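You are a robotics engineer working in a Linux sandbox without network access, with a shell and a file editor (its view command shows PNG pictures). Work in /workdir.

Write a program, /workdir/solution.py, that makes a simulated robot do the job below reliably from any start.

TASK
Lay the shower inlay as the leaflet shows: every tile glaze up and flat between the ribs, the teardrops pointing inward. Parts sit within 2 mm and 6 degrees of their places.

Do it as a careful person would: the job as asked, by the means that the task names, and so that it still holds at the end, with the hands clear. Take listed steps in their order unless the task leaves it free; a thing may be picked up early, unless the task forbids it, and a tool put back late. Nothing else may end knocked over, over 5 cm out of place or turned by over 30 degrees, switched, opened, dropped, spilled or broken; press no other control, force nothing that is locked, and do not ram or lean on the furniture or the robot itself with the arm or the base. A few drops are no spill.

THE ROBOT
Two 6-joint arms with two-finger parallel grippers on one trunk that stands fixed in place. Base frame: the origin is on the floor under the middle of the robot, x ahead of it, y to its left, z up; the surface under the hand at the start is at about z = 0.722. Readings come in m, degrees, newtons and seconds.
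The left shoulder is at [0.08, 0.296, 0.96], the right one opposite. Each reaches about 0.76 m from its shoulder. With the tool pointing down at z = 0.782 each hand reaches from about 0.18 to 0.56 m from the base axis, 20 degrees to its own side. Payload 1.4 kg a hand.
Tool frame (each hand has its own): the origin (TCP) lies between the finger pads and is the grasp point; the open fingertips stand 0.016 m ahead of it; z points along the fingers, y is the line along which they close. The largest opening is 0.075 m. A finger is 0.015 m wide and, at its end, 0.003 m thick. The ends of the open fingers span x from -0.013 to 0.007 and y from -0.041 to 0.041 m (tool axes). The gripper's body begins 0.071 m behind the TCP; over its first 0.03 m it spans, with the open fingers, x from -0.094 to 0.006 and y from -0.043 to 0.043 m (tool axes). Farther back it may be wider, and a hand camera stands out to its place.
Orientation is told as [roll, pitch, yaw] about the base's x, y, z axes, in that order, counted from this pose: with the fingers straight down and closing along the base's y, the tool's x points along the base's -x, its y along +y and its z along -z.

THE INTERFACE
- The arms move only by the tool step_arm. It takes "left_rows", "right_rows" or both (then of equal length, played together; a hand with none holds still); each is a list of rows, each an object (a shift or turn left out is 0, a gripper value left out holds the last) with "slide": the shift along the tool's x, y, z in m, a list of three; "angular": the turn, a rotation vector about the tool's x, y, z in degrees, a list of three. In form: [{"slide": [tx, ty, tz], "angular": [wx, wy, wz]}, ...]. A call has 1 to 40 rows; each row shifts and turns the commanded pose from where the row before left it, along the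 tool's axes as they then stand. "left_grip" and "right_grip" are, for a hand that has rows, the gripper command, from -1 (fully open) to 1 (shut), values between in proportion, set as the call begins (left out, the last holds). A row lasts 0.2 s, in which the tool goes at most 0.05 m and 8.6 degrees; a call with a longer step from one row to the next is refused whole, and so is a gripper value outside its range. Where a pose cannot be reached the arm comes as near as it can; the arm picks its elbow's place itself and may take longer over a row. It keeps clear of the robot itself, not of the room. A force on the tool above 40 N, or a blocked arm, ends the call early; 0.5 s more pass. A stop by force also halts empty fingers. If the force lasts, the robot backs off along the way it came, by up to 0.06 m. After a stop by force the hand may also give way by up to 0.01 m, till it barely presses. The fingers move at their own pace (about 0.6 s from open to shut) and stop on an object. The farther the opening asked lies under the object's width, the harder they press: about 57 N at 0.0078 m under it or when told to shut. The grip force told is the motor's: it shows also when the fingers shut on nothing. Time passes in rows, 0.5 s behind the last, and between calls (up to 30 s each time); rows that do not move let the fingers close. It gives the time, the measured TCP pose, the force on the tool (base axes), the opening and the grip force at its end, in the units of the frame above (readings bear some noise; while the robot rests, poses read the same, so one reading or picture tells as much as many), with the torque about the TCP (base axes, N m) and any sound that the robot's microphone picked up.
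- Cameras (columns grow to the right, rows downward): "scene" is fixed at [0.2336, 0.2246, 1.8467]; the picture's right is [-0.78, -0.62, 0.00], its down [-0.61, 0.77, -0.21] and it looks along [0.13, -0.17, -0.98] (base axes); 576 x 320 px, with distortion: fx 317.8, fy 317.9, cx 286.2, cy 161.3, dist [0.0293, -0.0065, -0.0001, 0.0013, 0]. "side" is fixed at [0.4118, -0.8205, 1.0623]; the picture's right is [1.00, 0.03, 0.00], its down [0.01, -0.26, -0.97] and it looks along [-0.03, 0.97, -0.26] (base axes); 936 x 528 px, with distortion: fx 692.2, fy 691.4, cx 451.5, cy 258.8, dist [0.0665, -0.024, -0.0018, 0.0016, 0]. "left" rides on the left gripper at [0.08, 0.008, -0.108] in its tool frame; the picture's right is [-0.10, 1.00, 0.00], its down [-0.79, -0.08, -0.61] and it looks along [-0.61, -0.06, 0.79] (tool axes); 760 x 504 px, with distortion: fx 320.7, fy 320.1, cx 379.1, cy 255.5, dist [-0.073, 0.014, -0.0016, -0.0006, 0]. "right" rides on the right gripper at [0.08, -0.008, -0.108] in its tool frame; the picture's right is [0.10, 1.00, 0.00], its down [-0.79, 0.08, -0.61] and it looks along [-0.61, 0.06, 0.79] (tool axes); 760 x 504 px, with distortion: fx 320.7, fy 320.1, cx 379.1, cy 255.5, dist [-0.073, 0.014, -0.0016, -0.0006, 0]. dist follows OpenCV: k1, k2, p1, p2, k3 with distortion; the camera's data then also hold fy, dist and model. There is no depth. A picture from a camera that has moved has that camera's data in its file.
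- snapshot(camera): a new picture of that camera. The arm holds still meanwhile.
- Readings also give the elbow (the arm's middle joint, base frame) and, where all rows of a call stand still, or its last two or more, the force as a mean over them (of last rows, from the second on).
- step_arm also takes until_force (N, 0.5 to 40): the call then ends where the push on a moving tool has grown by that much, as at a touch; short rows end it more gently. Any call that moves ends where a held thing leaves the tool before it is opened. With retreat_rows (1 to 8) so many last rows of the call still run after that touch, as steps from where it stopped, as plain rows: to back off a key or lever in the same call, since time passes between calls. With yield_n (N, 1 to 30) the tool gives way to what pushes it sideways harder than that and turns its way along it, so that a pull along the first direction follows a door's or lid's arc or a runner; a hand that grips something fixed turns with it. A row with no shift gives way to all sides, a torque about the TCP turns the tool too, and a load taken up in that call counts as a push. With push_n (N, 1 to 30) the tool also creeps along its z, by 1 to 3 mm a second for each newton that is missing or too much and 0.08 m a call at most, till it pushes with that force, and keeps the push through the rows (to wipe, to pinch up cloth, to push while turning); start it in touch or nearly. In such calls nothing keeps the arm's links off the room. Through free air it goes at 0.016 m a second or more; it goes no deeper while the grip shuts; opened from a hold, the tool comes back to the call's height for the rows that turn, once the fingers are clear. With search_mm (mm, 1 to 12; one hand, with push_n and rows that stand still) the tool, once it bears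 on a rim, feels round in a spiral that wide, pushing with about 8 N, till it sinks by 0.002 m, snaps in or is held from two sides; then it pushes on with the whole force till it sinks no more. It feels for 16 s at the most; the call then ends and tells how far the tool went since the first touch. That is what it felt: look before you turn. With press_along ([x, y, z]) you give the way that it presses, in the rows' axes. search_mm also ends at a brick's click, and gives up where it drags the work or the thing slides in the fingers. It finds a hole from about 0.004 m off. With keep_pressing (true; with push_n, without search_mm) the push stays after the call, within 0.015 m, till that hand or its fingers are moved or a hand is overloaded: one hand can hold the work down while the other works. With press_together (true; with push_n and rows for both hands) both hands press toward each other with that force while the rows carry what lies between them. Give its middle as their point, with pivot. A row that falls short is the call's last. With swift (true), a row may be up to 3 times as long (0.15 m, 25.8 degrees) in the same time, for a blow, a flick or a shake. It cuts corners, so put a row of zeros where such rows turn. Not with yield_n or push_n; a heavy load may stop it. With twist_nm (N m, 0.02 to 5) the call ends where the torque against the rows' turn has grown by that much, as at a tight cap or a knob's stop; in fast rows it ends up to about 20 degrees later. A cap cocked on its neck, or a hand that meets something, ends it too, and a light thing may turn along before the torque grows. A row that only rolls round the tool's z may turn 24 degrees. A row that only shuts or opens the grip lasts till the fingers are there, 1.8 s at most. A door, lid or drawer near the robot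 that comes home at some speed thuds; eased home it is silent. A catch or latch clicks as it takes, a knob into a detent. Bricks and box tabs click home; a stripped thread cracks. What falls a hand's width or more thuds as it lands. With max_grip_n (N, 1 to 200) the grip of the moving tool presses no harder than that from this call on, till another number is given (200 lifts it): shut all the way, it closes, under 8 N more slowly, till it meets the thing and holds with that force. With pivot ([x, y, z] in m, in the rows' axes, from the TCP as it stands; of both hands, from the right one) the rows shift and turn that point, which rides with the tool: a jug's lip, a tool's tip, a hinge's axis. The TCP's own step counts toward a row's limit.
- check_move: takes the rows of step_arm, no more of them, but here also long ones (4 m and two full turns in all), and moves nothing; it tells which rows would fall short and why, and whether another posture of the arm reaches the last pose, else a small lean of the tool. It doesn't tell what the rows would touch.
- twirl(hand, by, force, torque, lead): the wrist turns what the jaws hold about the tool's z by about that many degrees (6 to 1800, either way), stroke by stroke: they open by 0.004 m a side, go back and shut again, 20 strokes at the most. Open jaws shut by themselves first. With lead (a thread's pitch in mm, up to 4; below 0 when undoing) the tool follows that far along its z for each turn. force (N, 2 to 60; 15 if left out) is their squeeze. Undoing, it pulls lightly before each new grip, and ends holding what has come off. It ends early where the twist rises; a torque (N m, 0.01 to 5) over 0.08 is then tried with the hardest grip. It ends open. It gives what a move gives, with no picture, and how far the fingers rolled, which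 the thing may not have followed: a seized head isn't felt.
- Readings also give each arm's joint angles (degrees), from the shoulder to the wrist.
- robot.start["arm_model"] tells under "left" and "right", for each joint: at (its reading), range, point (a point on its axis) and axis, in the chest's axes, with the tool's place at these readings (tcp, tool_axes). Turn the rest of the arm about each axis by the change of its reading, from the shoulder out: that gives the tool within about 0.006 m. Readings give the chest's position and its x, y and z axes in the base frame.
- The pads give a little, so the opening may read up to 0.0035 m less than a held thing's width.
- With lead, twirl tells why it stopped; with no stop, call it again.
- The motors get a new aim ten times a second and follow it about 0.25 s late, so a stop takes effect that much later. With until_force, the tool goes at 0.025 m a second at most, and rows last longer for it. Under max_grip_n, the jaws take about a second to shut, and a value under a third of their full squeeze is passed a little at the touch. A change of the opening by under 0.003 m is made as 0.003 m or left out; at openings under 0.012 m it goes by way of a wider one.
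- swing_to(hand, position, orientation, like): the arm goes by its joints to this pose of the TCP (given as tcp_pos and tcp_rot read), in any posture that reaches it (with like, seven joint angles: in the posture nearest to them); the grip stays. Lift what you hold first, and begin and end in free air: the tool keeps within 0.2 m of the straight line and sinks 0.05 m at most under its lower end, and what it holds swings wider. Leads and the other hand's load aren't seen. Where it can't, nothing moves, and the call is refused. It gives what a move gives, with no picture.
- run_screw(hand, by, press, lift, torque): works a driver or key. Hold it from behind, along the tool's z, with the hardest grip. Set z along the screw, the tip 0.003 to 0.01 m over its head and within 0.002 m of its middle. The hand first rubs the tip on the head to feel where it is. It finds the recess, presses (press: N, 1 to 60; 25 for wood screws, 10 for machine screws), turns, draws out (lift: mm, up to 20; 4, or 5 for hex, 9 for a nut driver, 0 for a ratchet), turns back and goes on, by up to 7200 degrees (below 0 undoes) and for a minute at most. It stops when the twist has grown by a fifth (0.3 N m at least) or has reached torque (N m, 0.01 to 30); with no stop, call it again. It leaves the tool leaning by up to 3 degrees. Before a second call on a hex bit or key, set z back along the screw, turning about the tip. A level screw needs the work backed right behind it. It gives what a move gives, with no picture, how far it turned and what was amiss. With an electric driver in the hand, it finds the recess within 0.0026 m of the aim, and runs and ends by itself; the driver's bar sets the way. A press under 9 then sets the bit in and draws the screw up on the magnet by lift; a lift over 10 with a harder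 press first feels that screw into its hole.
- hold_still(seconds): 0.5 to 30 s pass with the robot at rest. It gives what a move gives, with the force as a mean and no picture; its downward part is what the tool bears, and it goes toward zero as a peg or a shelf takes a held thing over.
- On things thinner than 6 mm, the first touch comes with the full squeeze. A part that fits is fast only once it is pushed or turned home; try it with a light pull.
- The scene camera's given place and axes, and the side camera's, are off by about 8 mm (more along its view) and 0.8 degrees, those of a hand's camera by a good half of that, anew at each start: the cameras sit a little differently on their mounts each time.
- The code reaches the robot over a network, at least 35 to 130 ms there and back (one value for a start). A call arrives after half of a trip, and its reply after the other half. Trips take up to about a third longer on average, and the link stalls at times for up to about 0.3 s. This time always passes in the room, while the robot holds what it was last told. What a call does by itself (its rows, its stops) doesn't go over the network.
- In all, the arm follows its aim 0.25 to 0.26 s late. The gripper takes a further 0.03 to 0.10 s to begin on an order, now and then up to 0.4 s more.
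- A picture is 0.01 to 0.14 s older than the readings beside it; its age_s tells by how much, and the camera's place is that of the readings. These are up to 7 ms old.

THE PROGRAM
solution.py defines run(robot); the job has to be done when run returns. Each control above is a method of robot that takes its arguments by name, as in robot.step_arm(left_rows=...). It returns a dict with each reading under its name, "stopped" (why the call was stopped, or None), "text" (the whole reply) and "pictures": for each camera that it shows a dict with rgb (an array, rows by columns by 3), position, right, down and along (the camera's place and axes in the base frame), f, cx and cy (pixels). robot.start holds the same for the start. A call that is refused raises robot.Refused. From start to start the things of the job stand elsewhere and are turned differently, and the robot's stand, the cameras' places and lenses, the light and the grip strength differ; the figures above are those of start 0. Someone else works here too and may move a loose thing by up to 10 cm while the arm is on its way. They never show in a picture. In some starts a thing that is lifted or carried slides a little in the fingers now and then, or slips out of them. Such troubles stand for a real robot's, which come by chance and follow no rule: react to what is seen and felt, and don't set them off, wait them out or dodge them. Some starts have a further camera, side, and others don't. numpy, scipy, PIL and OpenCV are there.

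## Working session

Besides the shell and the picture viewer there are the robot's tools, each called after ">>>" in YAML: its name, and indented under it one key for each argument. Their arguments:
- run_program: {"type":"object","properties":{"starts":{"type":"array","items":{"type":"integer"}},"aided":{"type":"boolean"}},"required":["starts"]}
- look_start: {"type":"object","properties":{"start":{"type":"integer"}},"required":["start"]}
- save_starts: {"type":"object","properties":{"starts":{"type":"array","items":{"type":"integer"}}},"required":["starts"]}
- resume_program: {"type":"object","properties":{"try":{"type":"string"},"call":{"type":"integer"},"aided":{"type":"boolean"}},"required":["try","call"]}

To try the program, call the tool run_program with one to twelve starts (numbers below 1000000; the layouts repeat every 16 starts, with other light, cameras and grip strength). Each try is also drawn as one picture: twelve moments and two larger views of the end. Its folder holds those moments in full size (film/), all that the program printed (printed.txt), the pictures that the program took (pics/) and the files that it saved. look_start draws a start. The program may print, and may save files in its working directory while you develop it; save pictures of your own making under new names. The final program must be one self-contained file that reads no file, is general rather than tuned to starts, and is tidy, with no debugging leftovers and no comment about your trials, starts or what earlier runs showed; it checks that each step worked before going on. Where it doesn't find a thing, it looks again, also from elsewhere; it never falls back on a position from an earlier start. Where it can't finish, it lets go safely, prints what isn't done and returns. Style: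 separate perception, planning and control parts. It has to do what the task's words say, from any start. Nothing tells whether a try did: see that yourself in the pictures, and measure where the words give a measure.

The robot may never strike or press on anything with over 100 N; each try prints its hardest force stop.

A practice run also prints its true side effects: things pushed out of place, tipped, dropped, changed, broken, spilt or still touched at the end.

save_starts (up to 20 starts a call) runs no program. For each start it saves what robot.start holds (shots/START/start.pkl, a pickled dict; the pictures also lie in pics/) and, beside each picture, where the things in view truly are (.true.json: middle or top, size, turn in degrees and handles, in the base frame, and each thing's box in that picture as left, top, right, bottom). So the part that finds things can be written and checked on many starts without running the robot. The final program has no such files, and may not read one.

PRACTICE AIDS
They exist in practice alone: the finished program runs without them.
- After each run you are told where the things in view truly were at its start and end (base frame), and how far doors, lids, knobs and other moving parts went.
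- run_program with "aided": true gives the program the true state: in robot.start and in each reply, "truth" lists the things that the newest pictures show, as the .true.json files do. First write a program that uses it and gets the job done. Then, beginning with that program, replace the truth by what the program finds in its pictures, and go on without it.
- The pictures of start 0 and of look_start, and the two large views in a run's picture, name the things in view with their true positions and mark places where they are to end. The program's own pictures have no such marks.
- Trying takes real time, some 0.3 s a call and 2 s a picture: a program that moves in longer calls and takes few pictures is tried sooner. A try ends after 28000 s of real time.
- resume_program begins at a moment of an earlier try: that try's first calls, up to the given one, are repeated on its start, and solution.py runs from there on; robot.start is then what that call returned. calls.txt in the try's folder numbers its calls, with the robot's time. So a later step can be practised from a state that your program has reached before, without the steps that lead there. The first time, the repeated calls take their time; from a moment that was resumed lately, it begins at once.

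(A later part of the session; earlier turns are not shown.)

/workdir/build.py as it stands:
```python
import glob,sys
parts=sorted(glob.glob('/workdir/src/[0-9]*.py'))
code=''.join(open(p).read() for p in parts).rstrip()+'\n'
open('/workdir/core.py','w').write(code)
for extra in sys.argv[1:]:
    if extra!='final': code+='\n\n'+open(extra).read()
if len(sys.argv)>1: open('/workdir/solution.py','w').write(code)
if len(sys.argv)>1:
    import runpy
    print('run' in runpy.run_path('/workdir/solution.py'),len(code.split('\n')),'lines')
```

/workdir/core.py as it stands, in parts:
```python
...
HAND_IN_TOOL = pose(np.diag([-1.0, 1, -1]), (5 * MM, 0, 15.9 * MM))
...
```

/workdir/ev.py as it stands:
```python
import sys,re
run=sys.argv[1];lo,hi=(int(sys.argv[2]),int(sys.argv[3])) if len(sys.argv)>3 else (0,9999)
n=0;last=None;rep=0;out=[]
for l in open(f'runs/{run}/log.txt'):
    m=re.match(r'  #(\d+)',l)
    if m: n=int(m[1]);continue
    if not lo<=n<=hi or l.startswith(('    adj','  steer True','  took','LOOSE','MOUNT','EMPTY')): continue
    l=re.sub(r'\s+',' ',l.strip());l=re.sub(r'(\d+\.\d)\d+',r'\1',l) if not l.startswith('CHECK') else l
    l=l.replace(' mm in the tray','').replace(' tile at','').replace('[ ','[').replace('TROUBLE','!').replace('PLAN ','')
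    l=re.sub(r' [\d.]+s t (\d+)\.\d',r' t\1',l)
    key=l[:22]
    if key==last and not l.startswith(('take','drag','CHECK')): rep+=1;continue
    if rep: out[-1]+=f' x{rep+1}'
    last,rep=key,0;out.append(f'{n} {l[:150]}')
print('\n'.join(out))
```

>>> run_program:
  starts: [32,34,35,36,41,42,44,37]
  aided: true

```text
start 32: the program ran to its end; ended at 271 s after 133 calls; force stops 0; side effects: none; picture: runs/023_start32/film.png
truly, at the start (base frame, m): teardrop tile middle [0.288, -0.143, 0.727], turned 15.0 degrees; white octagon tile middle [0.486, -0.044, 0.727], turned -91.0 degrees; white octagon tile middle [0.385, 0.423, 0.727], turned -92.0 degrees; teardrop tile middle [0.299, 0.321, 0.727], turned 90.0 degrees; white octagon tile middle [0.295, -0.026, 0.727], turned -79.0 degrees; red octagon tile middle [0.565, -0.144, 0.727], turned -90.0 degrees; red octagon tile middle [0.261, 0.401, 0.727], turned -104.0 degrees; white octagon tile middle [0.408, -0.059, 0.727], turned -89.0 degrees; teardrop tile middle [0.612, 0.214, 0.727], turned -149.0 degrees; white octagon tile middle [0.498, 0.342, 0.727], turned -88.0 degrees; white octagon tile middle [0.461, 0.421, 0.727], turned -79.0 degrees; teardrop tile middle [0.411, -0.144, 0.727], turned -172.0 degrees; black dot tile middle [0.349, -0.244, 0.727], turned -110.0 degrees; yellow dot tile middle [0.373, 0.536, 0.727], turned -71.0 degrees; black dot tile middle [0.279, -0.239, 0.727], turned -84.0 degrees; black dot tile middle [0.366, 0.481, 0.727], turned -65.0 degrees
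truly, at the end (base frame, m): teardrop tile middle [0.288, -0.143, 0.727], turned 15.0 degrees; white octagon tile middle [0.486, -0.044, 0.727], turned -91.0 degrees; white octagon tile middle [0.385, 0.423, 0.727], turned -92.0 degrees; teardrop tile middle [0.299, 0.321, 0.727], turned 90.0 degrees; white octagon tile middle [0.295, -0.026, 0.727], turned -79.0 degrees; red octagon tile middle [0.565, -0.144, 0.727], turned -90.0 degrees; red octagon tile middle [0.261, 0.401, 0.727], turned -104.0 degrees; white octagon tile middle [0.408, -0.059, 0.727], turned -89.0 degrees; teardrop tile middle [0.612, 0.214, 0.727], turned -149.0 degrees; white octagon tile middle [0.498, 0.342, 0.727], turned -88.0 degrees; white octagon tile middle [0.461, 0.421, 0.727], turned -79.0 degrees; teardrop tile middle [0.411, -0.144, 0.727], turned -172.0 degrees; black dot tile middle [0.349, -0.244, 0.727], turned -110.0 degrees; yellow dot tile middle [0.373, 0.536, 0.727], turned -71.0 degrees; black dot tile middle [0.279, -0.239, 0.727], turned -84.0 degrees; black dot tile middle [0.366, 0.481, 0.727], turned -65.0 degrees

start 34: the program ran to its end; ended at 322 s after 170 calls; force stops 0; side effects: none; picture: runs/023_start34/film.png
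truly, at the start (base frame, m): teardrop tile middle [0.315, -0.192, 0.727], turned -179.0 degrees; white octagon tile middle [0.536, -0.096, 0.727], turned 18.0 degrees; white octagon tile middle [0.398, 0.371, 0.727], turned -89.0 degrees; teardrop tile middle [0.265, 0.261, 0.727], turned 100.0 degrees; white octagon tile middle [0.272, -0.108, 0.727], turned -88.0 degrees; red octagon tile middle [0.545, -0.206, 0.727], turned -84.0 degrees; red octagon tile middle [0.285, 0.348, 0.727], turned -177.0 degrees; white octagon tile middle [0.424, -0.105, 0.727], turned -99.0 degrees; teardrop tile middle [0.472, 0.255, 0.727], turned 1.0 degrees; white octagon tile middle [0.384, 0.284, 0.727], turned -100.0 degrees; white octagon tile middle [0.529, 0.39, 0.727], turned -92.0 degrees; teardrop tile middle [0.449, -0.206, 0.727], turned -89.0 degrees; black dot tile middle [0.374, -0.23, 0.727], turned -109.0 degrees; yellow dot tile middle [0.47, 0.383, 0.727], turned -17.0 degrees; black dot tile middle [0.384, -0.287, 0.727], turned -120.0 degrees; black dot tile middle [0.459, 0.479, 0.727], turned -64.0 degrees
truly, at the end (base frame, m): teardrop tile middle [0.315, -0.192, 0.727], turned -179.0 degrees; white octagon tile middle [0.536, -0.096, 0.727], turned 18.0 degrees; white octagon tile middle [0.398, 0.371, 0.727], turned -89.0 degrees; teardrop tile middle [0.265, 0.261, 0.727], turned 100.0 degrees; white octagon tile middle [0.272, -0.108, 0.727], turned -88.0 degrees; red octagon tile middle [0.545, -0.206, 0.727], turned -84.0 degrees; red octagon tile middle [0.285, 0.348, 0.727], turned -177.0 degrees; white octagon tile middle [0.424, -0.105, 0.727], turned -99.0 degrees; teardrop tile middle [0.472, 0.255, 0.727], turned 1.0 degrees; white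 octagon tile middle [0.384, 0.284, 0.727], turned -100.0 degrees; white octagon tile middle [0.529, 0.39, 0.727], turned -92.0 degrees; teardrop tile middle [0.449, -0.206, 0.727], turned -89.0 degrees; black dot tile middle [0.374, -0.23, 0.727], turned -109.0 degrees; yellow dot tile middle [0.47, 0.383, 0.727], turned -17.0 degrees; black dot tile middle [0.384, -0.287, 0.727], turned -120.0 degrees; black dot tile middle [0.459, 0.479, 0.727], turned -64.0 degrees

start 35: the program ran to its end; ended at 265 s after 143 calls; force stops 0; side effects: none; picture: runs/023_start35/film.png
truly, at the start (base frame, m): teardrop tile middle [0.26, -0.304, 0.727], turned -47.0 degrees; white octagon tile middle [0.521, -0.102, 0.727], turned -60.0 degrees; white octagon tile middle [0.332, 0.296, 0.727], turned -79.0 degrees; teardrop tile middle [0.237, 0.179, 0.727], turned 112.0 degrees; white octagon tile middle [0.23, -0.215, 0.727], turned -94.0 degrees; red octagon tile middle [0.507, -0.312, 0.727], turned -129.0 degrees; red octagon tile middle [0.232, 0.27, 0.727], turned -109.0 degrees; white octagon tile middle [0.448, -0.223, 0.727], turned -66.0 degrees; teardrop tile middle [0.546, 0.132, 0.727], turned 152.0 degrees; white octagon tile middle [0.404, 0.165, 0.727], turned -77.0 degrees; white octagon tile middle [0.424, 0.262, 0.727], turned -102.0 degrees; teardrop tile middle [0.318, -0.206, 0.727], turned -103.0 degrees; black dot tile middle [0.42, -0.337, 0.727], turned -51.0 degrees; yellow dot tile middle [0.385, 0.367, 0.727], turned -54.0 degrees; black dot tile middle [0.209, -0.397, 0.727], turned -64.0 degrees; black dot tile middle [0.302, 0.383, 0.727], turned -99.0 degrees
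truly, at the end (base frame, m): teardrop tile middle [0.26, -0.304, 0.727], turned -47.0 degrees; white octagon tile middle [0.521, -0.102, 0.727], turned -60.0 degrees; white octagon tile middle [0.332, 0.296, 0.727], turned -79.0 degrees; teardrop tile middle [0.237, 0.179, 0.727], turned 112.0 degrees; white octagon tile middle [0.23, -0.215, 0.727], turned -94.0 degrees; red octagon tile middle [0.507, -0.312, 0.727], turned -129.0 degrees; red octagon tile middle [0.232, 0.27, 0.727], turned -109.0 degrees; white octagon tile middle [0.448, -0.223, 0.727], turned -66.0 degrees; teardrop tile middle [0.546, 0.132, 0.727], turned 152.0 degrees; white octagon tile middle [0.404, 0.165, 0.727], turned -77.0 degrees; white octagon tile middle [0.424, 0.262, 0.727], turned -102.0 degrees; teardrop tile middle [0.318, -0.206, 0.727], turned -103.0 degrees; black dot tile middle [0.42, -0.337, 0.727], turned -51.0 degrees; yellow dot tile middle [0.385, 0.367, 0.727], turned -54.0 degrees; black dot tile middle [0.209, -0.397, 0.727], turned -64.0 degrees; black dot tile middle [0.302, 0.383, 0.727], turned -99.0 degrees

start 36: the program ran to its end; ended at 1545 s after 548 calls; force stops 0; side effects: none; picture: runs/023_start36/film.png
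truly, at the start (base frame, m): teardrop tile middle [0.281, -0.165, 0.727], turned -178.0 degrees; white octagon tile middle [0.477, -0.042, 0.727], turned -103.0 degrees; white octagon tile middle [0.409, 0.445, 0.727], turned -89.0 degrees; teardrop tile middle [0.298, 0.318, 0.727], turned 57.0 degrees; white octagon tile middle [0.265, -0.086, 0.727], turned -100.0 degrees; red octagon tile middle [0.502, -0.148, 0.727], turned -88.0 degrees; red octagon tile middle [0.32, 0.428, 0.727], turned 150.0 degrees; white octagon tile middle [0.365, -0.033, 0.727], turned -83.0 degrees; teardrop tile middle [0.495, 0.317, 0.727], turned -161.0 degrees; white octagon tile middle [0.383, 0.34, 0.727], turned -80.0 degrees; white octagon tile middle [0.531, 0.418, 0.727], turned -96.0 degrees; teardrop tile middle [0.377, -0.149, 0.727], turned 19.0 degrees; black dot tile middle [0.374, -0.261, 0.727], turned -76.0 degrees; yellow dot tile middle [0.473, 0.451, 0.727], turned -108.0 degrees; black dot tile middle [0.423, -0.26, 0.727], turned -108.0 degrees; black dot tile middle [0.483, 0.507, 0.727], turned 22.0 degrees
truly, at the end (base frame, m): teardrop tile middle [0.281, -0.165, 0.727], turned -178.0 degrees; white octagon tile middle [0.477, -0.042, 0.727], turned -103.0 degrees; white octagon tile middle [0.409, 0.445, 0.727], turned -89.0 degrees; teardrop tile middle [0.298, 0.318, 0.727], turned 57.0 degrees; white octagon tile middle [0.265, -0.086, 0.727], turned -100.0 degrees; red octagon tile middle [0.502, -0.148, 0.727], turned -88.0 degrees; red octagon tile middle [0.32, 0.428, 0.727], turned 150.0 degrees; white octagon tile middle [0.365, -0.033, 0.727], turned -83.0 degrees; teardrop tile middle [0.495, 0.317, 0.727], turned -161.0 degrees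; white octagon tile middle [0.383, 0.34, 0.727], turned -80.0 degrees; white octagon tile middle [0.531, 0.418, 0.727], turned -96.0 degrees; teardrop tile middle [0.377, -0.149, 0.727], turned 19.0 degrees; black dot tile middle [0.374, -0.261, 0.727], turned -76.0 degrees; yellow dot tile middle [0.473, 0.451, 0.727], turned -108.0 degrees; black dot tile middle [0.423, -0.26, 0.727], turned -108.0 degrees; black dot tile middle [0.483, 0.507, 0.727], turned 22.0 degrees

start 41: the program ran to its end; ended at 343 s after 162 calls; force stops 0; side effects: none; picture: runs/023_start41/film.png
truly, at the start (base frame, m): teardrop tile middle [0.227, -0.229, 0.727], turned -180.0 degrees; white octagon tile middle [0.529, -0.036, 0.727], turned -62.0 degrees; white octagon tile middle [0.339, 0.34, 0.727], turned -82.0 degrees; teardrop tile middle [0.215, 0.222, 0.727], turned 98.0 degrees; white octagon tile middle [0.243, -0.141, 0.727], turned -98.0 degrees; red octagon tile middle [0.457, -0.144, 0.727], turned -102.0 degrees; red octagon tile middle [0.242, 0.324, 0.727], turned -107.0 degrees; white octagon tile middle [0.348, -0.146, 0.727], turned -98.0 degrees; teardrop tile middle [0.448, 0.242, 0.727], turned -175.0 degrees; white octagon tile middle [0.325, 0.226, 0.727], turned -160.0 degrees; white octagon tile middle [0.442, 0.34, 0.727], turned -103.0 degrees; teardrop tile middle [0.474, -0.243, 0.727], turned -92.0 degrees; black dot tile middle [0.362, -0.274, 0.727], turned -50.0 degrees; yellow dot tile middle [0.381, 0.41, 0.727], turned -96.0 degrees; black dot tile middle [0.234, -0.337, 0.727], turned -77.0 degrees; black dot tile middle [0.418, 0.445, 0.727], turned -89.0 degrees
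truly, at the end (base frame, m): teardrop tile middle [0.227, -0.229, 0.727], turned -180.0 degrees; white octagon tile middle [0.529, -0.036, 0.727], turned -62.0 degrees; white octagon tile middle [0.339, 0.34, 0.727], turned -82.0 degrees; teardrop tile middle [0.215, 0.222, 0.727], turned 98.0 degrees; white octagon tile middle [0.243, -0.141, 0.727], turned -98.0 degrees; red octagon tile middle [0.457, -0.144, 0.727], turned -102.0 degrees; red octagon tile middle [0.242, 0.324, 0.727], turned -107.0 degrees; white octagon tile middle [0.348, -0.146, 0.727], turned -98.0 degrees; teardrop tile middle [0.448, 0.242, 0.727], turned -175.0 degrees; white octagon tile middle [0.325, 0.226, 0.727], turned -160.0 degrees; white octagon tile middle [0.442, 0.34, 0.727], turned -103.0 degrees; teardrop tile middle [0.474, -0.243, 0.727], turned -92.0 degrees; black dot tile middle [0.362, -0.274, 0.727], turned -50.0 degrees; yellow dot tile middle [0.381, 0.41, 0.727], turned -96.0 degrees; black dot tile middle [0.234, -0.337, 0.727], turned -77.0 degrees; black dot tile middle [0.418, 0.445, 0.727], turned -89.0 degrees

start 42: the program ran to its end; ended at 269 s after 135 calls; force stops 0; side effects: none; picture: runs/023_start42/film.png
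truly, at the start (base frame, m): teardrop tile middle [0.279, -0.264, 0.727], turned 177.0 degrees; white octagon tile middle [0.495, -0.123, 0.727], turned -85.0 degrees; white octagon tile middle [0.393, 0.333, 0.727], turned 114.0 degrees; teardrop tile middle [0.293, 0.241, 0.727], turned 119.0 degrees; white octagon tile middle [0.33, -0.135, 0.727], turned -106.0 degrees; red octagon tile middle [0.504, -0.227, 0.727], turned -105.0 degrees; red octagon tile middle [0.3, 0.325, 0.727], turned -101.0 degrees; white octagon tile middle [0.41, -0.179, 0.727], turned 96.0 degrees; teardrop tile middle [0.527, 0.229, 0.727], turned -169.0 degrees; white octagon tile middle [0.43, 0.248, 0.727], turned -98.0 degrees; white octagon tile middle [0.517, 0.332, 0.727], turned -92.0 degrees; teardrop tile middle [0.368, -0.263, 0.727], turned 160.0 degrees; black dot tile middle [0.377, -0.341, 0.727], turned -84.0 degrees; yellow dot tile middle [0.399, 0.44, 0.727], turned -79.0 degrees; black dot tile middle [0.276, -0.206, 0.727], turned -129.0 degrees; black dot tile middle [0.53, 0.394, 0.727], turned -118.0 degrees
truly, at the end (base frame, m): teardrop tile middle [0.279, -0.264, 0.727], turned 177.0 degrees; white octagon tile middle [0.495, -0.123, 0.727], turned -85.0 degrees; white octagon tile middle [0.393, 0.333, 0.727], turned 114.0 degrees; teardrop tile middle [0.293, 0.241, 0.727], turned 119.0 degrees; white octagon tile middle [0.33, -0.135, 0.727], turned -106.0 degrees; red octagon tile middle [0.504, -0.227, 0.727], turned -105.0 degrees; red octagon tile middle [0.3, 0.325, 0.727], turned -101.0 degrees; white octagon tile middle [0.41, -0.179, 0.727], turned 96.0 degrees; teardrop tile middle [0.527, 0.229, 0.727], turned -169.0 degrees; white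 octagon tile middle [0.43, 0.248, 0.727], turned -98.0 degrees; white octagon tile middle [0.517, 0.332, 0.727], turned -92.0 degrees; teardrop tile middle [0.368, -0.263, 0.727], turned 160.0 degrees; black dot tile middle [0.377, -0.341, 0.727], turned -84.0 degrees; yellow dot tile middle [0.399, 0.44, 0.727], turned -79.0 degrees; black dot tile middle [0.276, -0.206, 0.727], turned -129.0 degrees; black dot tile middle [0.53, 0.394, 0.727], turned -118.0 degrees

start 44: the program ran to its end; ended at 308 s after 164 calls; force stops 0; side effects: none; picture: runs/023_start44/film.png
truly, at the start (base frame, m): teardrop tile middle [0.266, -0.347, 0.727], turned -174.0 degrees; white octagon tile middle [0.475, -0.248, 0.727], turned -80.0 degrees; white octagon tile middle [0.348, 0.244, 0.727], turned -83.0 degrees; teardrop tile middle [0.24, 0.123, 0.727], turned 55.0 degrees; white octagon tile middle [0.281, -0.233, 0.727], turned -83.0 degrees; red octagon tile middle [0.459, -0.33, 0.727], turned -88.0 degrees; red octagon tile middle [0.212, 0.239, 0.727], turned -96.0 degrees; white octagon tile middle [0.369, -0.23, 0.727], turned 17.0 degrees; teardrop tile middle [0.423, 0.126, 0.727], turned -166.0 degrees; white octagon tile middle [0.337, 0.159, 0.727], turned -88.0 degrees; white octagon tile middle [0.439, 0.205, 0.727], turned -98.0 degrees; teardrop tile middle [0.369, -0.35, 0.727], turned 142.0 degrees; black dot tile middle [0.31, -0.428, 0.727], turned -74.0 degrees; yellow dot tile middle [0.468, 0.333, 0.727], turned -114.0 degrees; black dot tile middle [0.2, -0.281, 0.727], turned -136.0 degrees; black dot tile middle [0.358, 0.313, 0.727], turned 36.0 degrees
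truly, at the end (base frame, m): teardrop tile middle [0.266, -0.347, 0.727], turned -174.0 degrees; white octagon tile middle [0.475, -0.248, 0.727], turned -80.0 degrees; white octagon tile middle [0.348, 0.244, 0.727], turned -83.0 degrees; teardrop tile middle [0.24, 0.123, 0.727], turned 55.0 degrees; white octagon tile middle [0.281, -0.233, 0.727], turned -83.0 degrees; red octagon tile middle [0.459, -0.33, 0.727], turned -88.0 degrees; red octagon tile middle [0.212, 0.239, 0.727], turned -96.0 degrees; white octagon tile middle [0.369, -0.23, 0.727], turned 17.0 degrees; teardrop tile middle [0.423, 0.126, 0.727], turned -166.0 degrees; white octagon tile middle [0.337, 0.159, 0.727], turned -88.0 degrees; white octagon tile middle [0.439, 0.205, 0.727], turned -98.0 degrees; teardrop tile middle [0.369, -0.35, 0.727], turned 142.0 degrees; black dot tile middle [0.31, -0.428, 0.727], turned -74.0 degrees; yellow dot tile middle [0.468, 0.333, 0.727], turned -114.0 degrees; black dot tile middle [0.2, -0.281, 0.727], turned -136.0 degrees; black dot tile middle [0.358, 0.313, 0.727], turned 36.0 degrees

start 37: the program ran to its end; ended at 376 s after 184 calls; force stops 0; side effects: none; picture: runs/023_start37/film.png
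truly, at the start (base frame, m): teardrop tile middle [0.331, -0.307, 0.727], turned -155.0 degrees; white octagon tile middle [0.559, -0.183, 0.727], turned -100.0 degrees; white octagon tile middle [0.434, 0.263, 0.727], turned -83.0 degrees; teardrop tile middle [0.343, 0.17, 0.727], turned 107.0 degrees; white octagon tile middle [0.317, -0.178, 0.727], turned -87.0 degrees; red octagon tile middle [0.552, -0.31, 0.727], turned -111.0 degrees; red octagon tile middle [0.331, 0.272, 0.727], turned -78.0 degrees; white octagon tile middle [0.474, -0.187, 0.727], turned -68.0 degrees; teardrop tile middle [0.532, 0.183, 0.727], turned 169.0 degrees; white octagon tile middle [0.425, 0.185, 0.727], turned -101.0 degrees; white octagon tile middle [0.552, 0.268, 0.727], turned -95.0 degrees; teardrop tile middle [0.438, -0.275, 0.727], turned -76.0 degrees; black dot tile middle [0.44, -0.347, 0.727], turned -62.0 degrees; yellow dot tile middle [0.443, 0.374, 0.727], turned 150.0 degrees; black dot tile middle [0.411, -0.394, 0.727], turned -99.0 degrees; black dot tile middle [0.495, 0.37, 0.727], turned -27.0 degrees
truly, at the end (base frame, m): teardrop tile middle [0.331, -0.307, 0.727], turned -155.0 degrees; white octagon tile middle [0.559, -0.183, 0.727], turned -100.0 degrees; white octagon tile middle [0.434, 0.263, 0.727], turned -83.0 degrees; teardrop tile middle [0.343, 0.17, 0.727], turned 107.0 degrees; white octagon tile middle [0.317, -0.178, 0.727], turned -87.0 degrees; red octagon tile middle [0.552, -0.31, 0.727], turned -111.0 degrees; red octagon tile middle [0.331, 0.272, 0.727], turned -78.0 degrees; white octagon tile middle [0.474, -0.187, 0.727], turned -68.0 degrees; teardrop tile middle [0.532, 0.183, 0.727], turned 169.0 degrees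; white octagon tile middle [0.425, 0.185, 0.727], turned -101.0 degrees; white octagon tile middle [0.552, 0.268, 0.727], turned -95.0 degrees; teardrop tile middle [0.438, -0.275, 0.727], turned -76.0 degrees; black dot tile middle [0.44, -0.347, 0.727], turned -62.0 degrees; yellow dot tile middle [0.443, 0.374, 0.727], turned 150.0 degrees; black dot tile middle [0.411, -0.394, 0.727], turned -99.0 degrees; black dot tile middle [0.495, 0.37, 0.727], turned -27.0 degrees
```

```bash
cd /workdir; for s in 32 34 35 41 42 44 37; do echo == $s; python ev.py 023_start$s | grep -v TRAY\ | cut -c1-150; done
```

```text
== 32
5 take green left 1.6 [592.5 404.0 722. ] [-102.3 -0. 0. ] grasp [180. -0. -8.] [50.6 0.1 8.5] 27.2 green (-94, 0) t76
9 FAULT side green [-0.0 -446.0 -4.9] [44.1 0.6 -50.8 ]
9 ! injected slip
10 take green right 1.2 [410.1 -302.4 722. ] [45.9 -0. 0. ] grasp [-0. -5. 0.] [-66.3 0. 9.5] 27.2 green (-94, 0) t136
21 CHECK green (-94, 0) 1 filled 20 2 seated +0.05/0.40 +0.36/1.35 [0.99 0.97] [0.06 -0.07]
21 take green left 2.6 [578.7 20.1 722. ] [-70.3 -0. 0. ] grasp [-0. 10. 8.] [-78.2 0.1 8.5] 27.2 green (94, 0) t133
25 FAULT side green [157.9 236.5 -6.4] [88.5 0.2 -50.6]
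25 ! injected slip
26 take green left 0.9 [557.0 384.5 722. ] [89.3 -0. 0. ] grasp [180. -5. 0.] [51.3 -0. 9.5] 27.2 green (94, 0) t227
38 CHECK green (94, 0) 0 filled 37 2 seated +0.01/0.38 +0.73/1.72 [0.98 0.95] [-0.05 0.08]
38 END cpu 20 looks 39
== 34
5 take green left 1.1 [583.3 202.8 722. ] [67.6 -0. 0. ] grasp [180. -5. 8.] [51.3 -0.1 8.5] 27.2 green (94, 0) t68
11 FAULT side green [48.4 449.8 -0.6] [-176.4 -0.4 -51.6]
11 ! injected slip
12 take green left 1.5 [469.9 550.1 722. ] [2.4 -0. 0. ] grasp [-0. -5. 0.] [-51.3 0. 9.5] 27.2 green (94, 0) t115
22 CHECK green (94, 0) 0 filled 21 2 seated +0.15/0.28 +0.72/1.37 [0.96 1. ] [-0.16 -0.09]
22 take green right 4.7 [621.1 -190.3 722. ] [85.6 -0. 0. ] grasp [-0. 20. -15.] [-76.7 -0.5 7.5] 27.2 [379.3 -350.1 ] t76
23 ! the grasp has to be chosen anew
23 take green right 6.0 [627.5 -189.8 722. ] [86.2 -0. 0. ] grasp [-0. -0. -21.] [-80.6 -0.9 7.1] 27.2 [379.3 -350.1 ] t172
29 take green right 0.6 [378.6 -349.8 722. ] [44.9 -0. 0. ] grasp [-0. -5. 0.] [-51.3 0. 9.5] 27.2 green (-94, 0) t209
33 FAULT side green [90.4 -473.2 -5.1] [48.6 -0.7 -50.8]
33 ! injected slip
34 take green right 1.2 [471.5 -381.2 722.0] [45.0 0.0 -0.0] grasp [-0. 5. 0.] [-49.3 0. 9.5] 27.2 green (-94, 0) t251
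37 !! play right stopped in row 5 (right hand): the held thing left the tool; the commanded pose is now the measured one [] [459.3 -419.9 783.0] [-0.1
37 ! the right hand did not get there
39 take green right 1.8 [467.7 -385.2 722. ] [45.2 -0. 0. ] grasp [-0. -0. 0.] [-50.6 0. 9.5] 23.2 green (-94, 0) t282
52 CHECK green (-94, 0) 1 filled 51 2 seated +0.07/0.45 +0.25/1.28 [1. 0.95] [0.05 0. ]
52 END cpu 46 looks 53
== 35
13 take green left 0.6 [527.2 309.3 722. ] [-72.3 -0. 0. ] grasp [-0. -5. 0.] [-51.3 0. 9.5] 27.2 green (-94, 0) t125
18 FAULT offset green [-91.7 -6.3 20.2] [-89.8 3.4 0.1]
18 ! injected slip
19 take green left 0.8 [248.9 -8.5 741.0] [90.0 -1.9 -0.0] grasp [180. -5. 0.] [51.3 -0. 9.5] 27.2 green (-94, 0) t166
29 CHECK green (-94, 0) 1 filled 28 2 seated +0.09/0.47 +0.43/1.78 [0.99 0.97] [0.1 0.15]
29 take green right 2.5 [611.3 -179.0 722. ] [-96.3 -0. 0. ] grasp [180. 5. -15.] [64.3 0.5 7.5] 27.2 green (94, 0) t135
36 FAULT offset green [97.1 2.6 19.8] [-89.9 -3.7 -0.0]
36 ! injected slip
37 take green right 1.4 [439.2 -4.7 743.9] [88.5 -0.8 -0.0] grasp [-0. -0. 0.] [-65.6 0. 9.5] 27.2 green (94, 0) t239
46 CHECK green (94, 0) 0 filled 46 1 seated +0.25/0.35 [0.96] [-0.01]
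46 END cpu 25 looks 47
== 41
16 take green right 0.5 [517.3 -232.9 722. ] [88.7 -0. 0. ] grasp [-0. -5. 0.] [-51.3 0. 9.5] 27.2 green (-94, 0) t169
21 FAULT side green [15.9 -476.7 -1.8] [0.2 0.0 -52.2]
21 ! injected slip
22 take green left 1.1 [540.7 305.5 722. ] [72.1 -0. 0. ] grasp [180. -10. 0.] [52. -0. 9.5] 27.2 green (-94, 0) t133
33 CHECK green (-94, 0) 1 filled 32 2 seated +0.05/0.41 +0.53/1.55 [1. 0.98] [0.18 0.31]
33 take green right 1.0 [350.8 -427.8 722. ] [-1.2 -0. 0. ] grasp [-0. -0. 0.] [-50.6 0. 9.5] 27.2 green (94, 0) t216
37 FAULT side green [74.9 -476.7 -3.7] [0.2 -0.0 -51.7]
37 ! injected slip
39 take green right 1.6 [409.8 -426.5 722.0] [-0.8 0.0 0. ] grasp [-0. -5. 0.] [-51.3 0. 9.5] 27.2 green (94, 0) t303
50 CHECK green (94, 0) 0 filled 49 2 seated +0.14/0.40 +0.63/1.28 [0.98 0.97] [-0.04 -0.09]
50 END cpu 32 looks 51
== 42
7 take green right 1.1 [596.1 -168.1 722. ] [103.2 -0. 0. ] grasp [0. -5. -8.] [-51.3 -0.1 8.5] 27.2 green (-94, 0) t84
11 FAULT side green [40.7 -504.5 -1.5] [0.2 -0.1 -50.8]
11 ! injected slip
13 take green right 1.4 [439.2 -461.6 722. ] [-0.3 -0.0 0. ] grasp [-0. -10. 0.] [-67. 0. 9.5] 27.2 green (-94, 0) t145
24 CHECK green (-94, 0) 1 filled 23 2 seated +0.04/0.33 +0.43/1.18 [1. 0.91] [0.03 -0.11]
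24 take green left 1.4 [546.1 521.0 722. ] [15.0 -0. 0. ] grasp [-0. 5. 0.] [-49.3 0. 9.5] 27.2 green (94, 0) t96
28 FAULT side green [157.4 -27.2 -5.2] [-90.4 -1.0 51.4]
28 ! injected slip
29 take green left 2.6 [557.8 17.3 722. ] [89.8 -0. 0. ] grasp [180. 5. 15.] [49.3 -0.5 7.5] 27.2 green (94, 0) t232
40 CHECK green (94, 0) 0 filled 39 2 seated +0.13/0.57 +0.68/1.52 [0.84 0.99] [-0.17 -0.1 ]
40 END cpu 27 looks 41
== 44
15 take green right 0.6 [488.0 -81.9 722. ] [-87.8 -0. 0. ] grasp [180. -5. 0.] [51.3 -0. 9.5] 27.2 green (94, 0) t154
21 FAULT offset green [96.4 3.2 18.6] [-89.7 -3.5 0.1]
21 ! injected slip
22 take green right 0.9 [447.5 -62.9 744.1] [87.3 0.7 0.1] grasp [-0. -5. 0.] [-66.3 0. 9.5] 27.2 green (94, 0) t189
37 CHECK green (94, 0) 0 filled 36 2 seated +0.03/0.36 +0.34/1.21 [0.95 0.98] [-0.03 0.04]
37 take green left 0.6 [531.1 166.5 722. ] [99.2 -0. 0. ] grasp [180. -5. 0.] [51.3 -0. 9.5] 27.2 green (-94, 0) t150
43 FAULT offset green [-88.9 -7.3 20.7] [89.7 -3.7 -0.2]
43 ! injected slip
44 take green right 0.9 [260.3 -66.2 743.8] [87.4 -0.2 -0.0] grasp [-0. -5. 0.] [-51.3 0. 9.5] 27.2 green (-94, 0) t278
55 CHECK green (-94, 0) 1 filled 54 2 seated +0.07/0.36 +0.20/1.22 [1. 0.98] [0.05 -0.03]
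55 END cpu 26 looks 56
== 37
8 take green left 3.1 [684.8 221.4 722. ] [-60.4 -0. 0. ] grasp [0. 10. 15.] [-63.2 0.5 7.5] 27.2 green (-94, 0) t100
12 FAULT drop green [93.5 93.1 35.3] [-73.5 -0.5 7.8]
12 ! injected slip
14 take green left 1.5 [549.3 67.7 743.9] [107.3 0.3 0.2] grasp [180. -5. 8.] [51.3 -0.1 8.5] 27.2 green (-94, 0) t148
26 CHECK green (-94, 0) 1 filled 25 2 seated +0.07/0.40 +0.68/1.63 [0.95 0.99] [-0.13 0.04]
26 drag green right 7.7 [744.7 -312.4 722. ] [-99.6 -0. 0. ] spot [-0.2 11.8 18.0] att [-91.1 -0. 48. ] way [-90. 0.] None t112
32 drag green right 6.3 [689.2 -307.0 722. ] [-108.0 -0. 0. ] spot [-0.6 12.3 17.3] att [89.0 0. -30. ] way [-60. 0.] None t235
39 take green right 3.3 [628.1 -310.8 722. ] [91.4 -0. 0. ] grasp [-0. 10. -15.] [-63.2 -0.5 7.5] 27.2 green (94, 0) t291
46 FAULT offset green [93.6 2.9 19.7] [89.7 3.3 -4.3]
46 ! injected slip
47 take green left 3.3 [545.9 -21.9 739.4] [89.4 2.7 -0.4 ] grasp [180. 10. 8.] [78.2 -0.1 8.5] 27.2 green (94, 0) t197
61 CHECK green (94, 0) 0 filled 60 2 seated +0.07/0.37 +0.54/1.22 [0.97 0.97] [-0.01 0.03]
61 END cpu 47 looks 62
```

```bash
cd /workdir; python ev.py 023_start36 | cut -c1-170 | head -90
```

```text
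8 TRAY 0.4 0.1 -2.7 missing set() looks 9
8 take green left 2.5 [660.6 242.5 722. ] [100.9 -0. 0. ] grasp [0. -10. -15.] [-52. -0.5 7.5] 27.2 green (94, 0) t97
11 FAULT drop green [106.5 5.8 31.6] [91.0 0.3 -1.3]
11 ! injected slip
13 STRAY green! [120.2 6.1 -12.3] [89.8 0.0 -0.0] 0.8 loose 14
14 take green right 4.2 [624.9 2.5 722. ] [47.5 -0. 0. ] grasp [-0. 30. 0.] [-75.5 0. 9.5] 27.2 [505.4 -306.5] t80
22 take green right 0.9 [508.3 -306.2 722. ] [44.8 -0. 0. ] grasp [-0. -0. 0.] [-50.6 0. 9.5] 27.2 green (-94, 0) t197
32 CHECK green (-94, 0) 1 filled 31 2 seated +0.06/0.31 +0.47/1.36 [1. 0.91] [0.01 -0.07]
32 drag green! left 3.8 [526.2 142.3 722. ] [87.3 -0. 0. ] spot [0. 11. 14.2] att [-4.0 10. 0. ] way [8.6 -5. ] None t168
42 NO ['green (94, 0)', 'green (-94, 0)'] [] 0.0s
42 ! no tile can be had
46 STRAY green! [108.9 9.1 9.2] [-90.9 2.7 0.0] 0.8 loose 47
47 take green! left 3.8 [514.6 147.4 743.6] [-93.6 2.7 0.0] grasp [-0. -0. 0.] [-80.6 0. 9.5] 27.2 [576.9 203.4] t371
48 ! the tile is not where it was
50 STRAY green! [124.1 4.3 -12.4 ] [91.3 0.0 -0.0] 0.9 loose 51
51 drag green! left 4.1 [529.6 141.8 722. ] [88.6 0.0 -0.0] spot [0. 11. 14.2] att [-3.9 20. 0. ] way [5. 8.6] None t403
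57 STRAY green! [132.3 11.4 -12.3] [-88.6 -0.0 -0.0] 0.9 loose 58
58 take green! left 2.7 [538.1 148.5 722.0] [-91.3 -0.0 -0.0] grasp [-0. -0. 0.] [-80.6 0. 9.5] 27.2 [576.9 233.4] t460
65 STRAY green! [173.4 97.8 -12.3] [-87.8 -0.0 0.0] 0.7 loose 66
66 take green! left 2.9 [583.3 232.9 722.0] [-90.5 -0.0 0.0] grasp [-0. -0. 0.] [-50.6 0. 9.5] 27.2 [576.9 173.4] t519
73 STRAY green! [176.3 39.0 -12.4 ] [-87.7 0.0 0.0] 0.8 loose 74
74 take green! left 2.9 [583.4 174.0 722. ] [-90.4 0.0 0.0] grasp [-0. 15. 0.] [-62.4 0. 9.5] 27.2 [576.9 233.4] t583
86 NO ['green (94, 0)', 'green (-94, 0)'] [] 0.0s
86 ! no tile can be had
92 NO ['green (94, 0)', 'green (-94, 0)'] [] 0.0s
92 ! no tile can be had
97 STRAY green! [173.2 97.4 -12.4 ] [-87.9 -0.0 0.0] 0.7 loose 98
98 take green! left 3.8 [583.1 232.4 722. ] [-90.6 -0.0 0.0] grasp [-0. 20. 0.] [-46.7 0. 9.5] 27.2 [576.9 173.4] t806
99 ! neither end of the strip shows
102 STRAY green! [173.1 97.0 -12.3] [-87.6 -0.0 -0.0] 0.8 loose 103
103 take green! left 3.8 [582.9 232.1 722.0] [-90.3 -0.0 -0.0] grasp [-0. 10. 0.] [-78.2 0. 9.5] 27.2 [576.9 233.4] t848
112 STRAY green! [172.0 97.5 -12.4 ] [-87.4 0.0 0.0] 0.8 loose 113
113 take green! left 2.6 [581.9 232.7 722. ] [-90.1 0.0 0.0] grasp [180. -5. 0.] [51.3 -0. 9.5] 27.2 [576.9 233.4] t914
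120 STRAY green! [178.4 98.5 -12.4 ] [-85.2 -0.0 0.0] 0.9 loose 121
121 take green! left 2.8 [588.4 233.3 722. ] [-88.0 -0.0 0.0] grasp [-0. 5. 0.] [-79.3 0. 9.5] 27.2 [576.9 233.4] t972
124 ! the tile is not where it was
124 take green! left 3.4 [587.8 236.3 722. ] [-88.0 -0. 0. ] grasp [-0. -0. 0.] [-95.6 0. 9.5] 27.2 [576.9 233.4] t1001
125 ! the tile is not where it was
125 STRAY green! [178.2 97.5 -12.4] [-85.2 -0.0 0.1] 0.8 loose 126
126 take green! left 3.7 [588.1 232.4 721.9] [-87.9 -0.0 0.1] grasp [0. 15. 8.] [-62.4 0.1 8.5] 27.2 [576.9 203.4] t1023
135 STRAY green! [174.6 72.7 -12.4] [-88.1 0.0 0.0] 0.7 loose 136
136 take green! left 2.8 [583.4 207.8 721.9] [-90.9 0.0 0.0] grasp [-0. 5. 0.] [-79.3 0. 9.5] 27.2 [576.9 233.4] t1088
138 ! the tile is not where it was
138 take green! left 3.4 [583.2 215.3 722. ] [-90.8 -0. 0. ] grasp [-0. 15. 0.] [-77.4 0. 9.5] 27.2 [576.9 233.4] t1113
139 ! neither end of the strip shows
144 STRAY green! [174.2 73.0 -12.3] [-88.1 -0.0 -0.1] 0.8 loose 145
145 take green! left 4.2 [582.9 208.1 722.0] [-90.8 -0.0 -0.1] grasp [-0. 20. 0.] [-91.7 0. 9.5] 27.2 [576.9 233.4] t1187
151 STRAY green! [173.3 97.2 -12.4 ] [-87.1 0.0 0.0] 0.8 loose 152
152 take green! left 2.6 [583.2 232.3 722. ] [-89.9 0.0 0.0] grasp [180. -5. 0.] [51.3 -0. 9.5] 27.2 [576.9 233.4] t1241
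165 STRAY green! [181.4 97.4 -12.4] [-86.4 0.0 0.0] 0.8 loose 166
166 take green! left 3.0 [591.3 232.0 721.9] [-89.2 0.0 0.0] grasp [180. -5. -8.] [51.3 0.1 8.5] 27.2 [576.9 233.4] t1309
174 STRAY green! [172.7 96.1 -12.4] [-86.4 -0.0 0.0] 0.7 loose 175
175 take green! left 2.6 [582.5 231.2 721.9] [-89.1 -0.0 0.0] grasp [180. -5. 0.] [51.3 -0. 9.5] 27.2 [576.9 233.4] t1371
183 STRAY green! [174.6 95.9 -12.4 ] [-86.8 -0.0 0.0] 0.7 loose 184
184 take green! left 2.7 [584.4 230.9 722. ] [-89.5 -0.0 0.0] grasp [180. -5. 0.] [51.3 -0. 9.5] 27.2 [576.9 233.4] t1433
192 STRAY green! [177.1 98.5 -12.3] [-85.7 -0.0 0.0] 0.8 loose 193
193 take green! left 2.8 [587.1 233.4 722.0] [-88.5 -0.0 0.0] grasp [180. -5. 0.] [51.3 -0. 9.5] 27.2 [576.9 233.4] t1495
198 STRAY green! [174.7 95.7 -12.4] [-86.8 -0.1 -0.0] 0.7 loose 199
199 END cpu 377 looks 200
```

```bash
cd /workdir; awk '/#58 /,/#66 /' runs/023_start36/log.txt | cut -c1-220; python show.py 023_start36 59,61,62,63,64,65 f
```

```text
  #58 l sure11 s2 d[-0.16  0.16  0.02 -1.44 -1.63 -0.41] z76.2 e28 loose 19 missing 
PLAN take green! left 2.71 [538.16 148.53 722.04] [-91.39  -0.07  -0.02] grasp [-0. -0.  0.] [-80.6   0.    9.5] 27.2 [576.91 233.45] 12.8s t 460.8
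  #59 l sure11 s3 d[-0.09 -0.13  0.24  0.61  0.26 -0.34] z53.1 e45 loose 19 missing 
  #60 l sure11 s2 d[-0.13 -0.1  -0.04  0.56 -1.52 -0.08] z21.2 e48
    adjust [  0.01   0.18  -0.17   0.38   0.02 -11.68] lag [-1.87 -1.04  0.39] F [-1.  -0.2  0. ]
  #61 l sure11 s0 d[-0.12 -0.18  0.06  1.03 -0.66 -0.14] z9.1 e48
  took 16.2 41.9 grip [81.96  0.   -9.52] [-0. -0.  0.]
  #62 l sure10 s2 d[-0.2  -0.54  0.03  1.01 -1.3   2.73] z21.6 e115 load 0.81/151 g[79.74  0.49 -7.  ][ 0.22 -0.31 -0.07] w16.2
    adjust [ 0.   -0.   -0.22  5.14 -0.44 -8.26] lag [-3.74 -1.26 -4.07] F [-0.7 -0.4  1.9]
  #63 l sure10 s0 d[-0.17 -0.22 -0.    0.43 -0.5   1.26] z15.6 e113 load 0.82/157 g[79.74  0.49 -7.  ][ 0.22 -0.31 -0.07] w16.2
    adjust [ 0.   -0.   -0.22 -0.3   0.3  -2.76] lag [-0.82 -0.7  -1.12] F [ 1.7 -0.9  1.5]
  #64 l sure10 s0 d[-0.15 -0.23  0.05  0.79 -0.82  1.14] z15.8 e113 load 0.79/157 g[79.74  0.49 -7.  ][ 0.22 -0.31 -0.07] w16.2
  steer True z -3.2 err [-0.18  4.82 -0.91] [0.16 0.16 0.36]
  #65 l sure10 s0 d[-0.14 -0.1   0.03  0.19  0.06  0.47] z33.0 e121 loose 18 missing {'green'}
STRAY green! [173.43  97.86 -12.39] [-87.83  -0.01   0.01] 0.79 loose 66
  #66 l sure11 s4 d[ 0.03 -0.18  0.12  0.59  0.54  0.78] z108.4 e28 loose 19 missing 
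```

View /workdir/tmp/v.png

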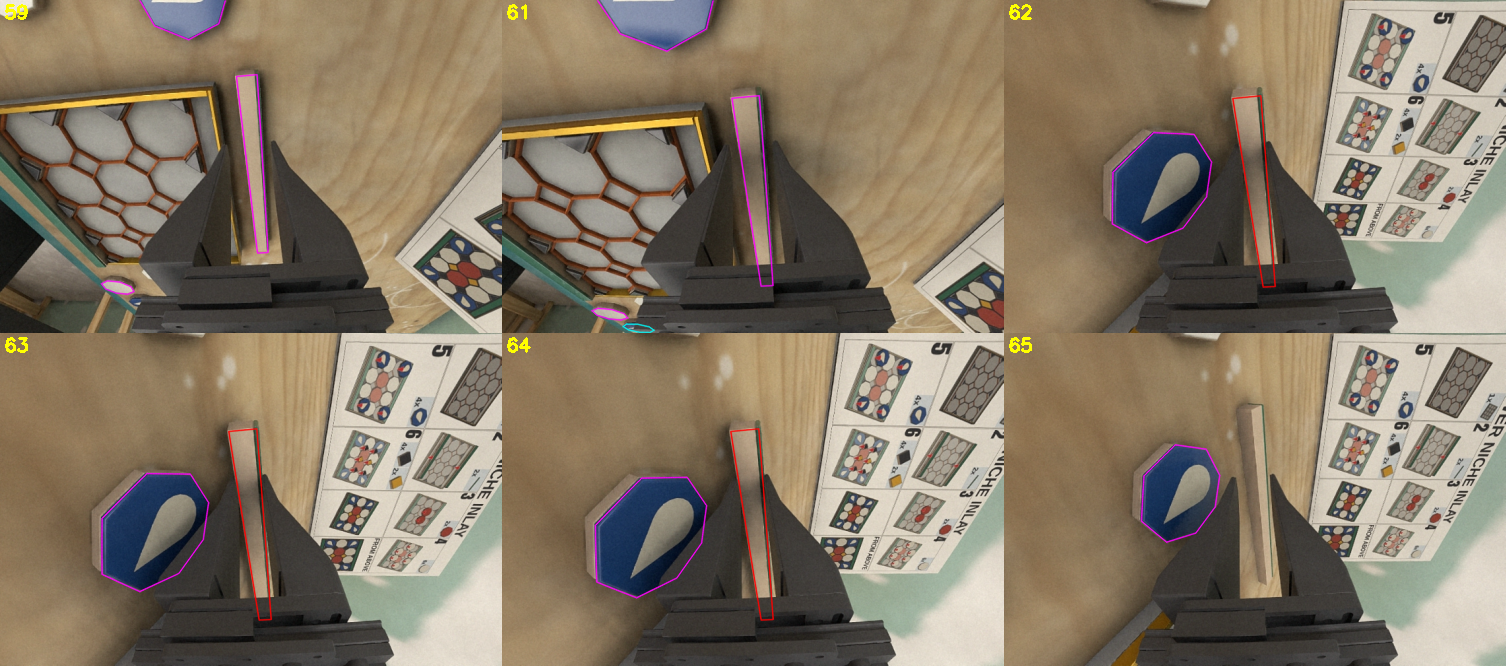

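```bash
cd /workdir; grep -n "" runs/023_start36/calls.txt | awk -F'[ :]' '1' | sed -n 1,3p; awk '{print}' runs/023_start36/calls.txt | sed -n 185,222p | cut -c1-200; cat dev_f.py | head -40
```

```text
1:1 2.1 s hold_still
2:2 2.1 s snapshot
3:3 4.2 s hold_still
185 498.2 s step_arm
186 501.0 s step_arm
187 501.0 s snapshot
188 502.6 s step_arm
189 502.6 s snapshot
190 503.6 s step_arm
191 503.7 s snapshot
192 504.7 s step_arm
193 506.5 s step_arm
194 506.5 s snapshot
195 516.9 s step_arm
196 519.6 s step_arm
197 519.7 s snapshot
198 533.6 s step_arm
199 537.2 s step_arm
200 537.2 s snapshot
201 540.2 s step_arm
202 540.2 s snapshot
203 541.7 s step_arm
204 541.7 s snapshot
205 543.1 s step_arm
206 551.6 s step_arm
207 555.8 s step_arm
208 555.8 s snapshot
209 557.3 s step_arm
210 557.3 s snapshot
211 558.3 s step_arm
212 560.1 s step_arm
213 560.1 s snapshot
214 569.5 s step_arm
215 573.6 s step_arm
216 573.7 s snapshot
217 583.2 s step_arm
218 583.3 s snapshot
219 594.7 s step_arm
220 598.0 s step_arm
221 598.1 s snapshot
222 600.8 s step_arm
import pickle
def run(robot):
    H=Hand(robot,'left');R=Hand(robot,'right');rng=np.random.default_rng(1);out=[]
    R.move(flat(0.33,-0.44,0.90,-0.3))
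    H.move(flat(0.36,0.25,0.84,0))
    while len(out)<1500:
        x,y,z=rng.uniform(.17,.33),rng.uniform(-.12,.52),rng.uniform(.724,.79)
        h=np.arctan2(y-H.arm.base[1],x-H.arm.base[0])
        T=pose(attitude(h+rng.uniform(-116,116)*DEG,rng.uniform(-20,40)*DEG,rng.uniform(-10,10)*DEG),(x,y,z))
        if H.arm.margin(T)<4*DEG or not -.05<trunk_clearance(T)<.05: continue
        mid=shift(.07,0,.04)@T
        if H.arm.margin(mid)<2*DEG: continue
        way=route(H,H.aim,mid,.15)
        chain=np.array([H.aim,way[len(way)//2],mid,T])@invert(HAND_IN_TOOL)
        rows=[{"slide":s[:3,3].tolist(),"angular":Rotation.from_matrix(s[:3,:3]).as_rotvec(degrees=True).tolist()} for s in invert(chain[:-1])@chain[1:]]
        try: txt=robot.check_move(left_rows=rows)['text']
        except robot.Refused as e: txt='REF '+str(e)
        out.append((T,txt))
    pickle.dump((out,robot.start['arm_model'],robot.start['chest position']),open('body.pkl','wb'))
    print(out[0][1])
```

```bash
cd /workdir; cat > dev_i.py <<'EOF'
def run(robot):
    np.set_printoptions(suppress=True,precision=4)
    st={'r':robot.hold_still(seconds=.5)};ims=[]
    def R(): return Rotation.from_euler("xyz", st['r']["left_tcp_rot"], degrees=True).as_matrix()@HAND_IN_TOOL[:3,:3]
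    def shot(name):
        r=st['r'];print(name,r['left_tcp_pos'],r['left_tcp_rot'],r['left_force'],r['left_gripper_width'])
        im=np.asarray(robot.snapshot(camera='left')['pictures']['left']['rgb'])[70:300,290:470].copy()
        im=cv2.resize(im,None,fx=2,fy=2,interpolation=cv2.INTER_CUBIC);cv2.putText(im,name,(4,18),0,.6,(255,255,0),2);ims.append(im)
    def go(w,n=2,**o):
        st['r']=robot.step_arm(left_rows=[{'slide':(R().T@np.array(w)/n).tolist()}]*n+[{}],**o)
    shot('start')
    for k in range(2): go([0,0,-.003]);shot(f'down{k}')
    go([0,0,0],left_grip=1-2*(16+5)/75);shot('open')
    for k in range(4): go(-R()[:,2]*.005);shot(f'back{k}')
    cv2.imwrite('seq.png',np.vstack([np.hstack(ims[:4]),np.hstack(ims[4:])])[...,::-1])
EOF
python build.py dev_i.py
```

```text
True 2610 lines
```

>>> resume_program:
  try: "023_start36"
  call: 191
  aided: true

```text
start 36: the program ran to its end; ended at 513 s after 16 calls; force stops 0; side effects: none; picture: runs/024_start36/film.png
truly, at the start (base frame, m): teardrop tile middle [0.281, -0.165, 0.727], turned -178.0 degrees; white octagon tile middle [0.477, -0.042, 0.727], turned -103.0 degrees; white octagon tile middle [0.409, 0.445, 0.727], turned -89.0 degrees; teardrop tile middle [0.298, 0.318, 0.727], turned 57.0 degrees; white octagon tile middle [0.265, -0.086, 0.727], turned -100.0 degrees; red octagon tile middle [0.502, -0.148, 0.727], turned -88.0 degrees; red octagon tile middle [0.32, 0.428, 0.727], turned 150.0 degrees; white octagon tile middle [0.365, -0.033, 0.727], turned -83.0 degrees; teardrop tile middle [0.495, 0.317, 0.727], turned -161.0 degrees; white octagon tile middle [0.383, 0.34, 0.727], turned -80.0 degrees; white octagon tile middle [0.531,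 0.418, 0.727], turned -96.0 degrees; teardrop tile middle [0.377, -0.149, 0.727], turned 19.0 degrees; black dot tile middle [0.374, -0.261, 0.727], turned -76.0 degrees; yellow dot tile middle [0.473, 0.451, 0.727], turned -108.0 degrees; black dot tile middle [0.423, -0.26, 0.727], turned -108.0 degrees; black dot tile middle [0.483, 0.507, 0.727], turned 22.0 degrees
truly, at the end (base frame, m): teardrop tile middle [0.281, -0.165, 0.727], turned -178.0 degrees; white octagon tile middle [0.477, -0.042, 0.727], turned -103.0 degrees; white octagon tile middle [0.409, 0.445, 0.727], turned -89.0 degrees; teardrop tile middle [0.298, 0.318, 0.727], turned 57.0 degrees; white octagon tile middle [0.265, -0.086, 0.727], turned -100.0 degrees; red octagon tile middle [0.502, -0.148, 0.727], turned -88.0 degrees; red octagon tile middle [0.32, 0.428, 0.727], turned 150.0 degrees; white octagon tile middle [0.365, -0.033, 0.727], turned -83.0 degrees; teardrop tile middle [0.495, 0.317, 0.727], turned -161.0 degrees; white octagon tile middle [0.383, 0.34, 0.727], turned -80.0 degrees; white octagon tile middle [0.531, 0.418, 0.727], turned -96.0 degrees; teardrop tile middle [0.377, -0.149, 0.727], turned 19.0 degrees; black dot tile middle [0.374, -0.261, 0.727], turned -76.0 degrees; yellow dot tile middle [0.473, 0.451, 0.727], turned -108.0 degrees; black dot tile middle [0.423, -0.26, 0.727], turned -108.0 degrees; black dot tile middle [0.483, 0.507, 0.727], turned 22.0 degrees
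start [0.5493, 0.311, 0.7422] [56.4, 2.3, -88.7] [0.5, 0.0, 1.6] 0.0162
down0 [0.5507, 0.3104, 0.7422] [57.1, 2.2, -88.6] [0.3, 0.4, 2.5] 0.0161
down1 [0.5517, 0.3103, 0.7424] [57.8, 2.1, -88.6] [-3.1, 0.1, 5.9] 0.0161
open [0.5536, 0.3096, 0.7447] [58.8, 2.1, -88.5] [-3.2, 0.3, 4.4] 0.0209
back0 [0.5493, 0.3096, 0.7456] [58.6, 2.1, -88.6] [1.6, 0.2, 0.6] 0.0209
back1 [0.543, 0.3096, 0.7457] [57.8, 2.3, -88.6] [1.1, 0.3, -1.5] 0.0211
back2 [0.5371, 0.3097, 0.7453] [57.0, 2.4, -88.7] [1.2, -0.6, -0.8] 0.0211
back3 [0.5312, 0.3095, 0.7456] [56.5, 2.5, -88.8] [0.8, 0.5, -1.0] 0.0211
```

```bash
cd /workdir; ls runs/024_start36/
```

```text
calls.txt
film
film.png
pics
printed.txt
seq.png
solution.py
```

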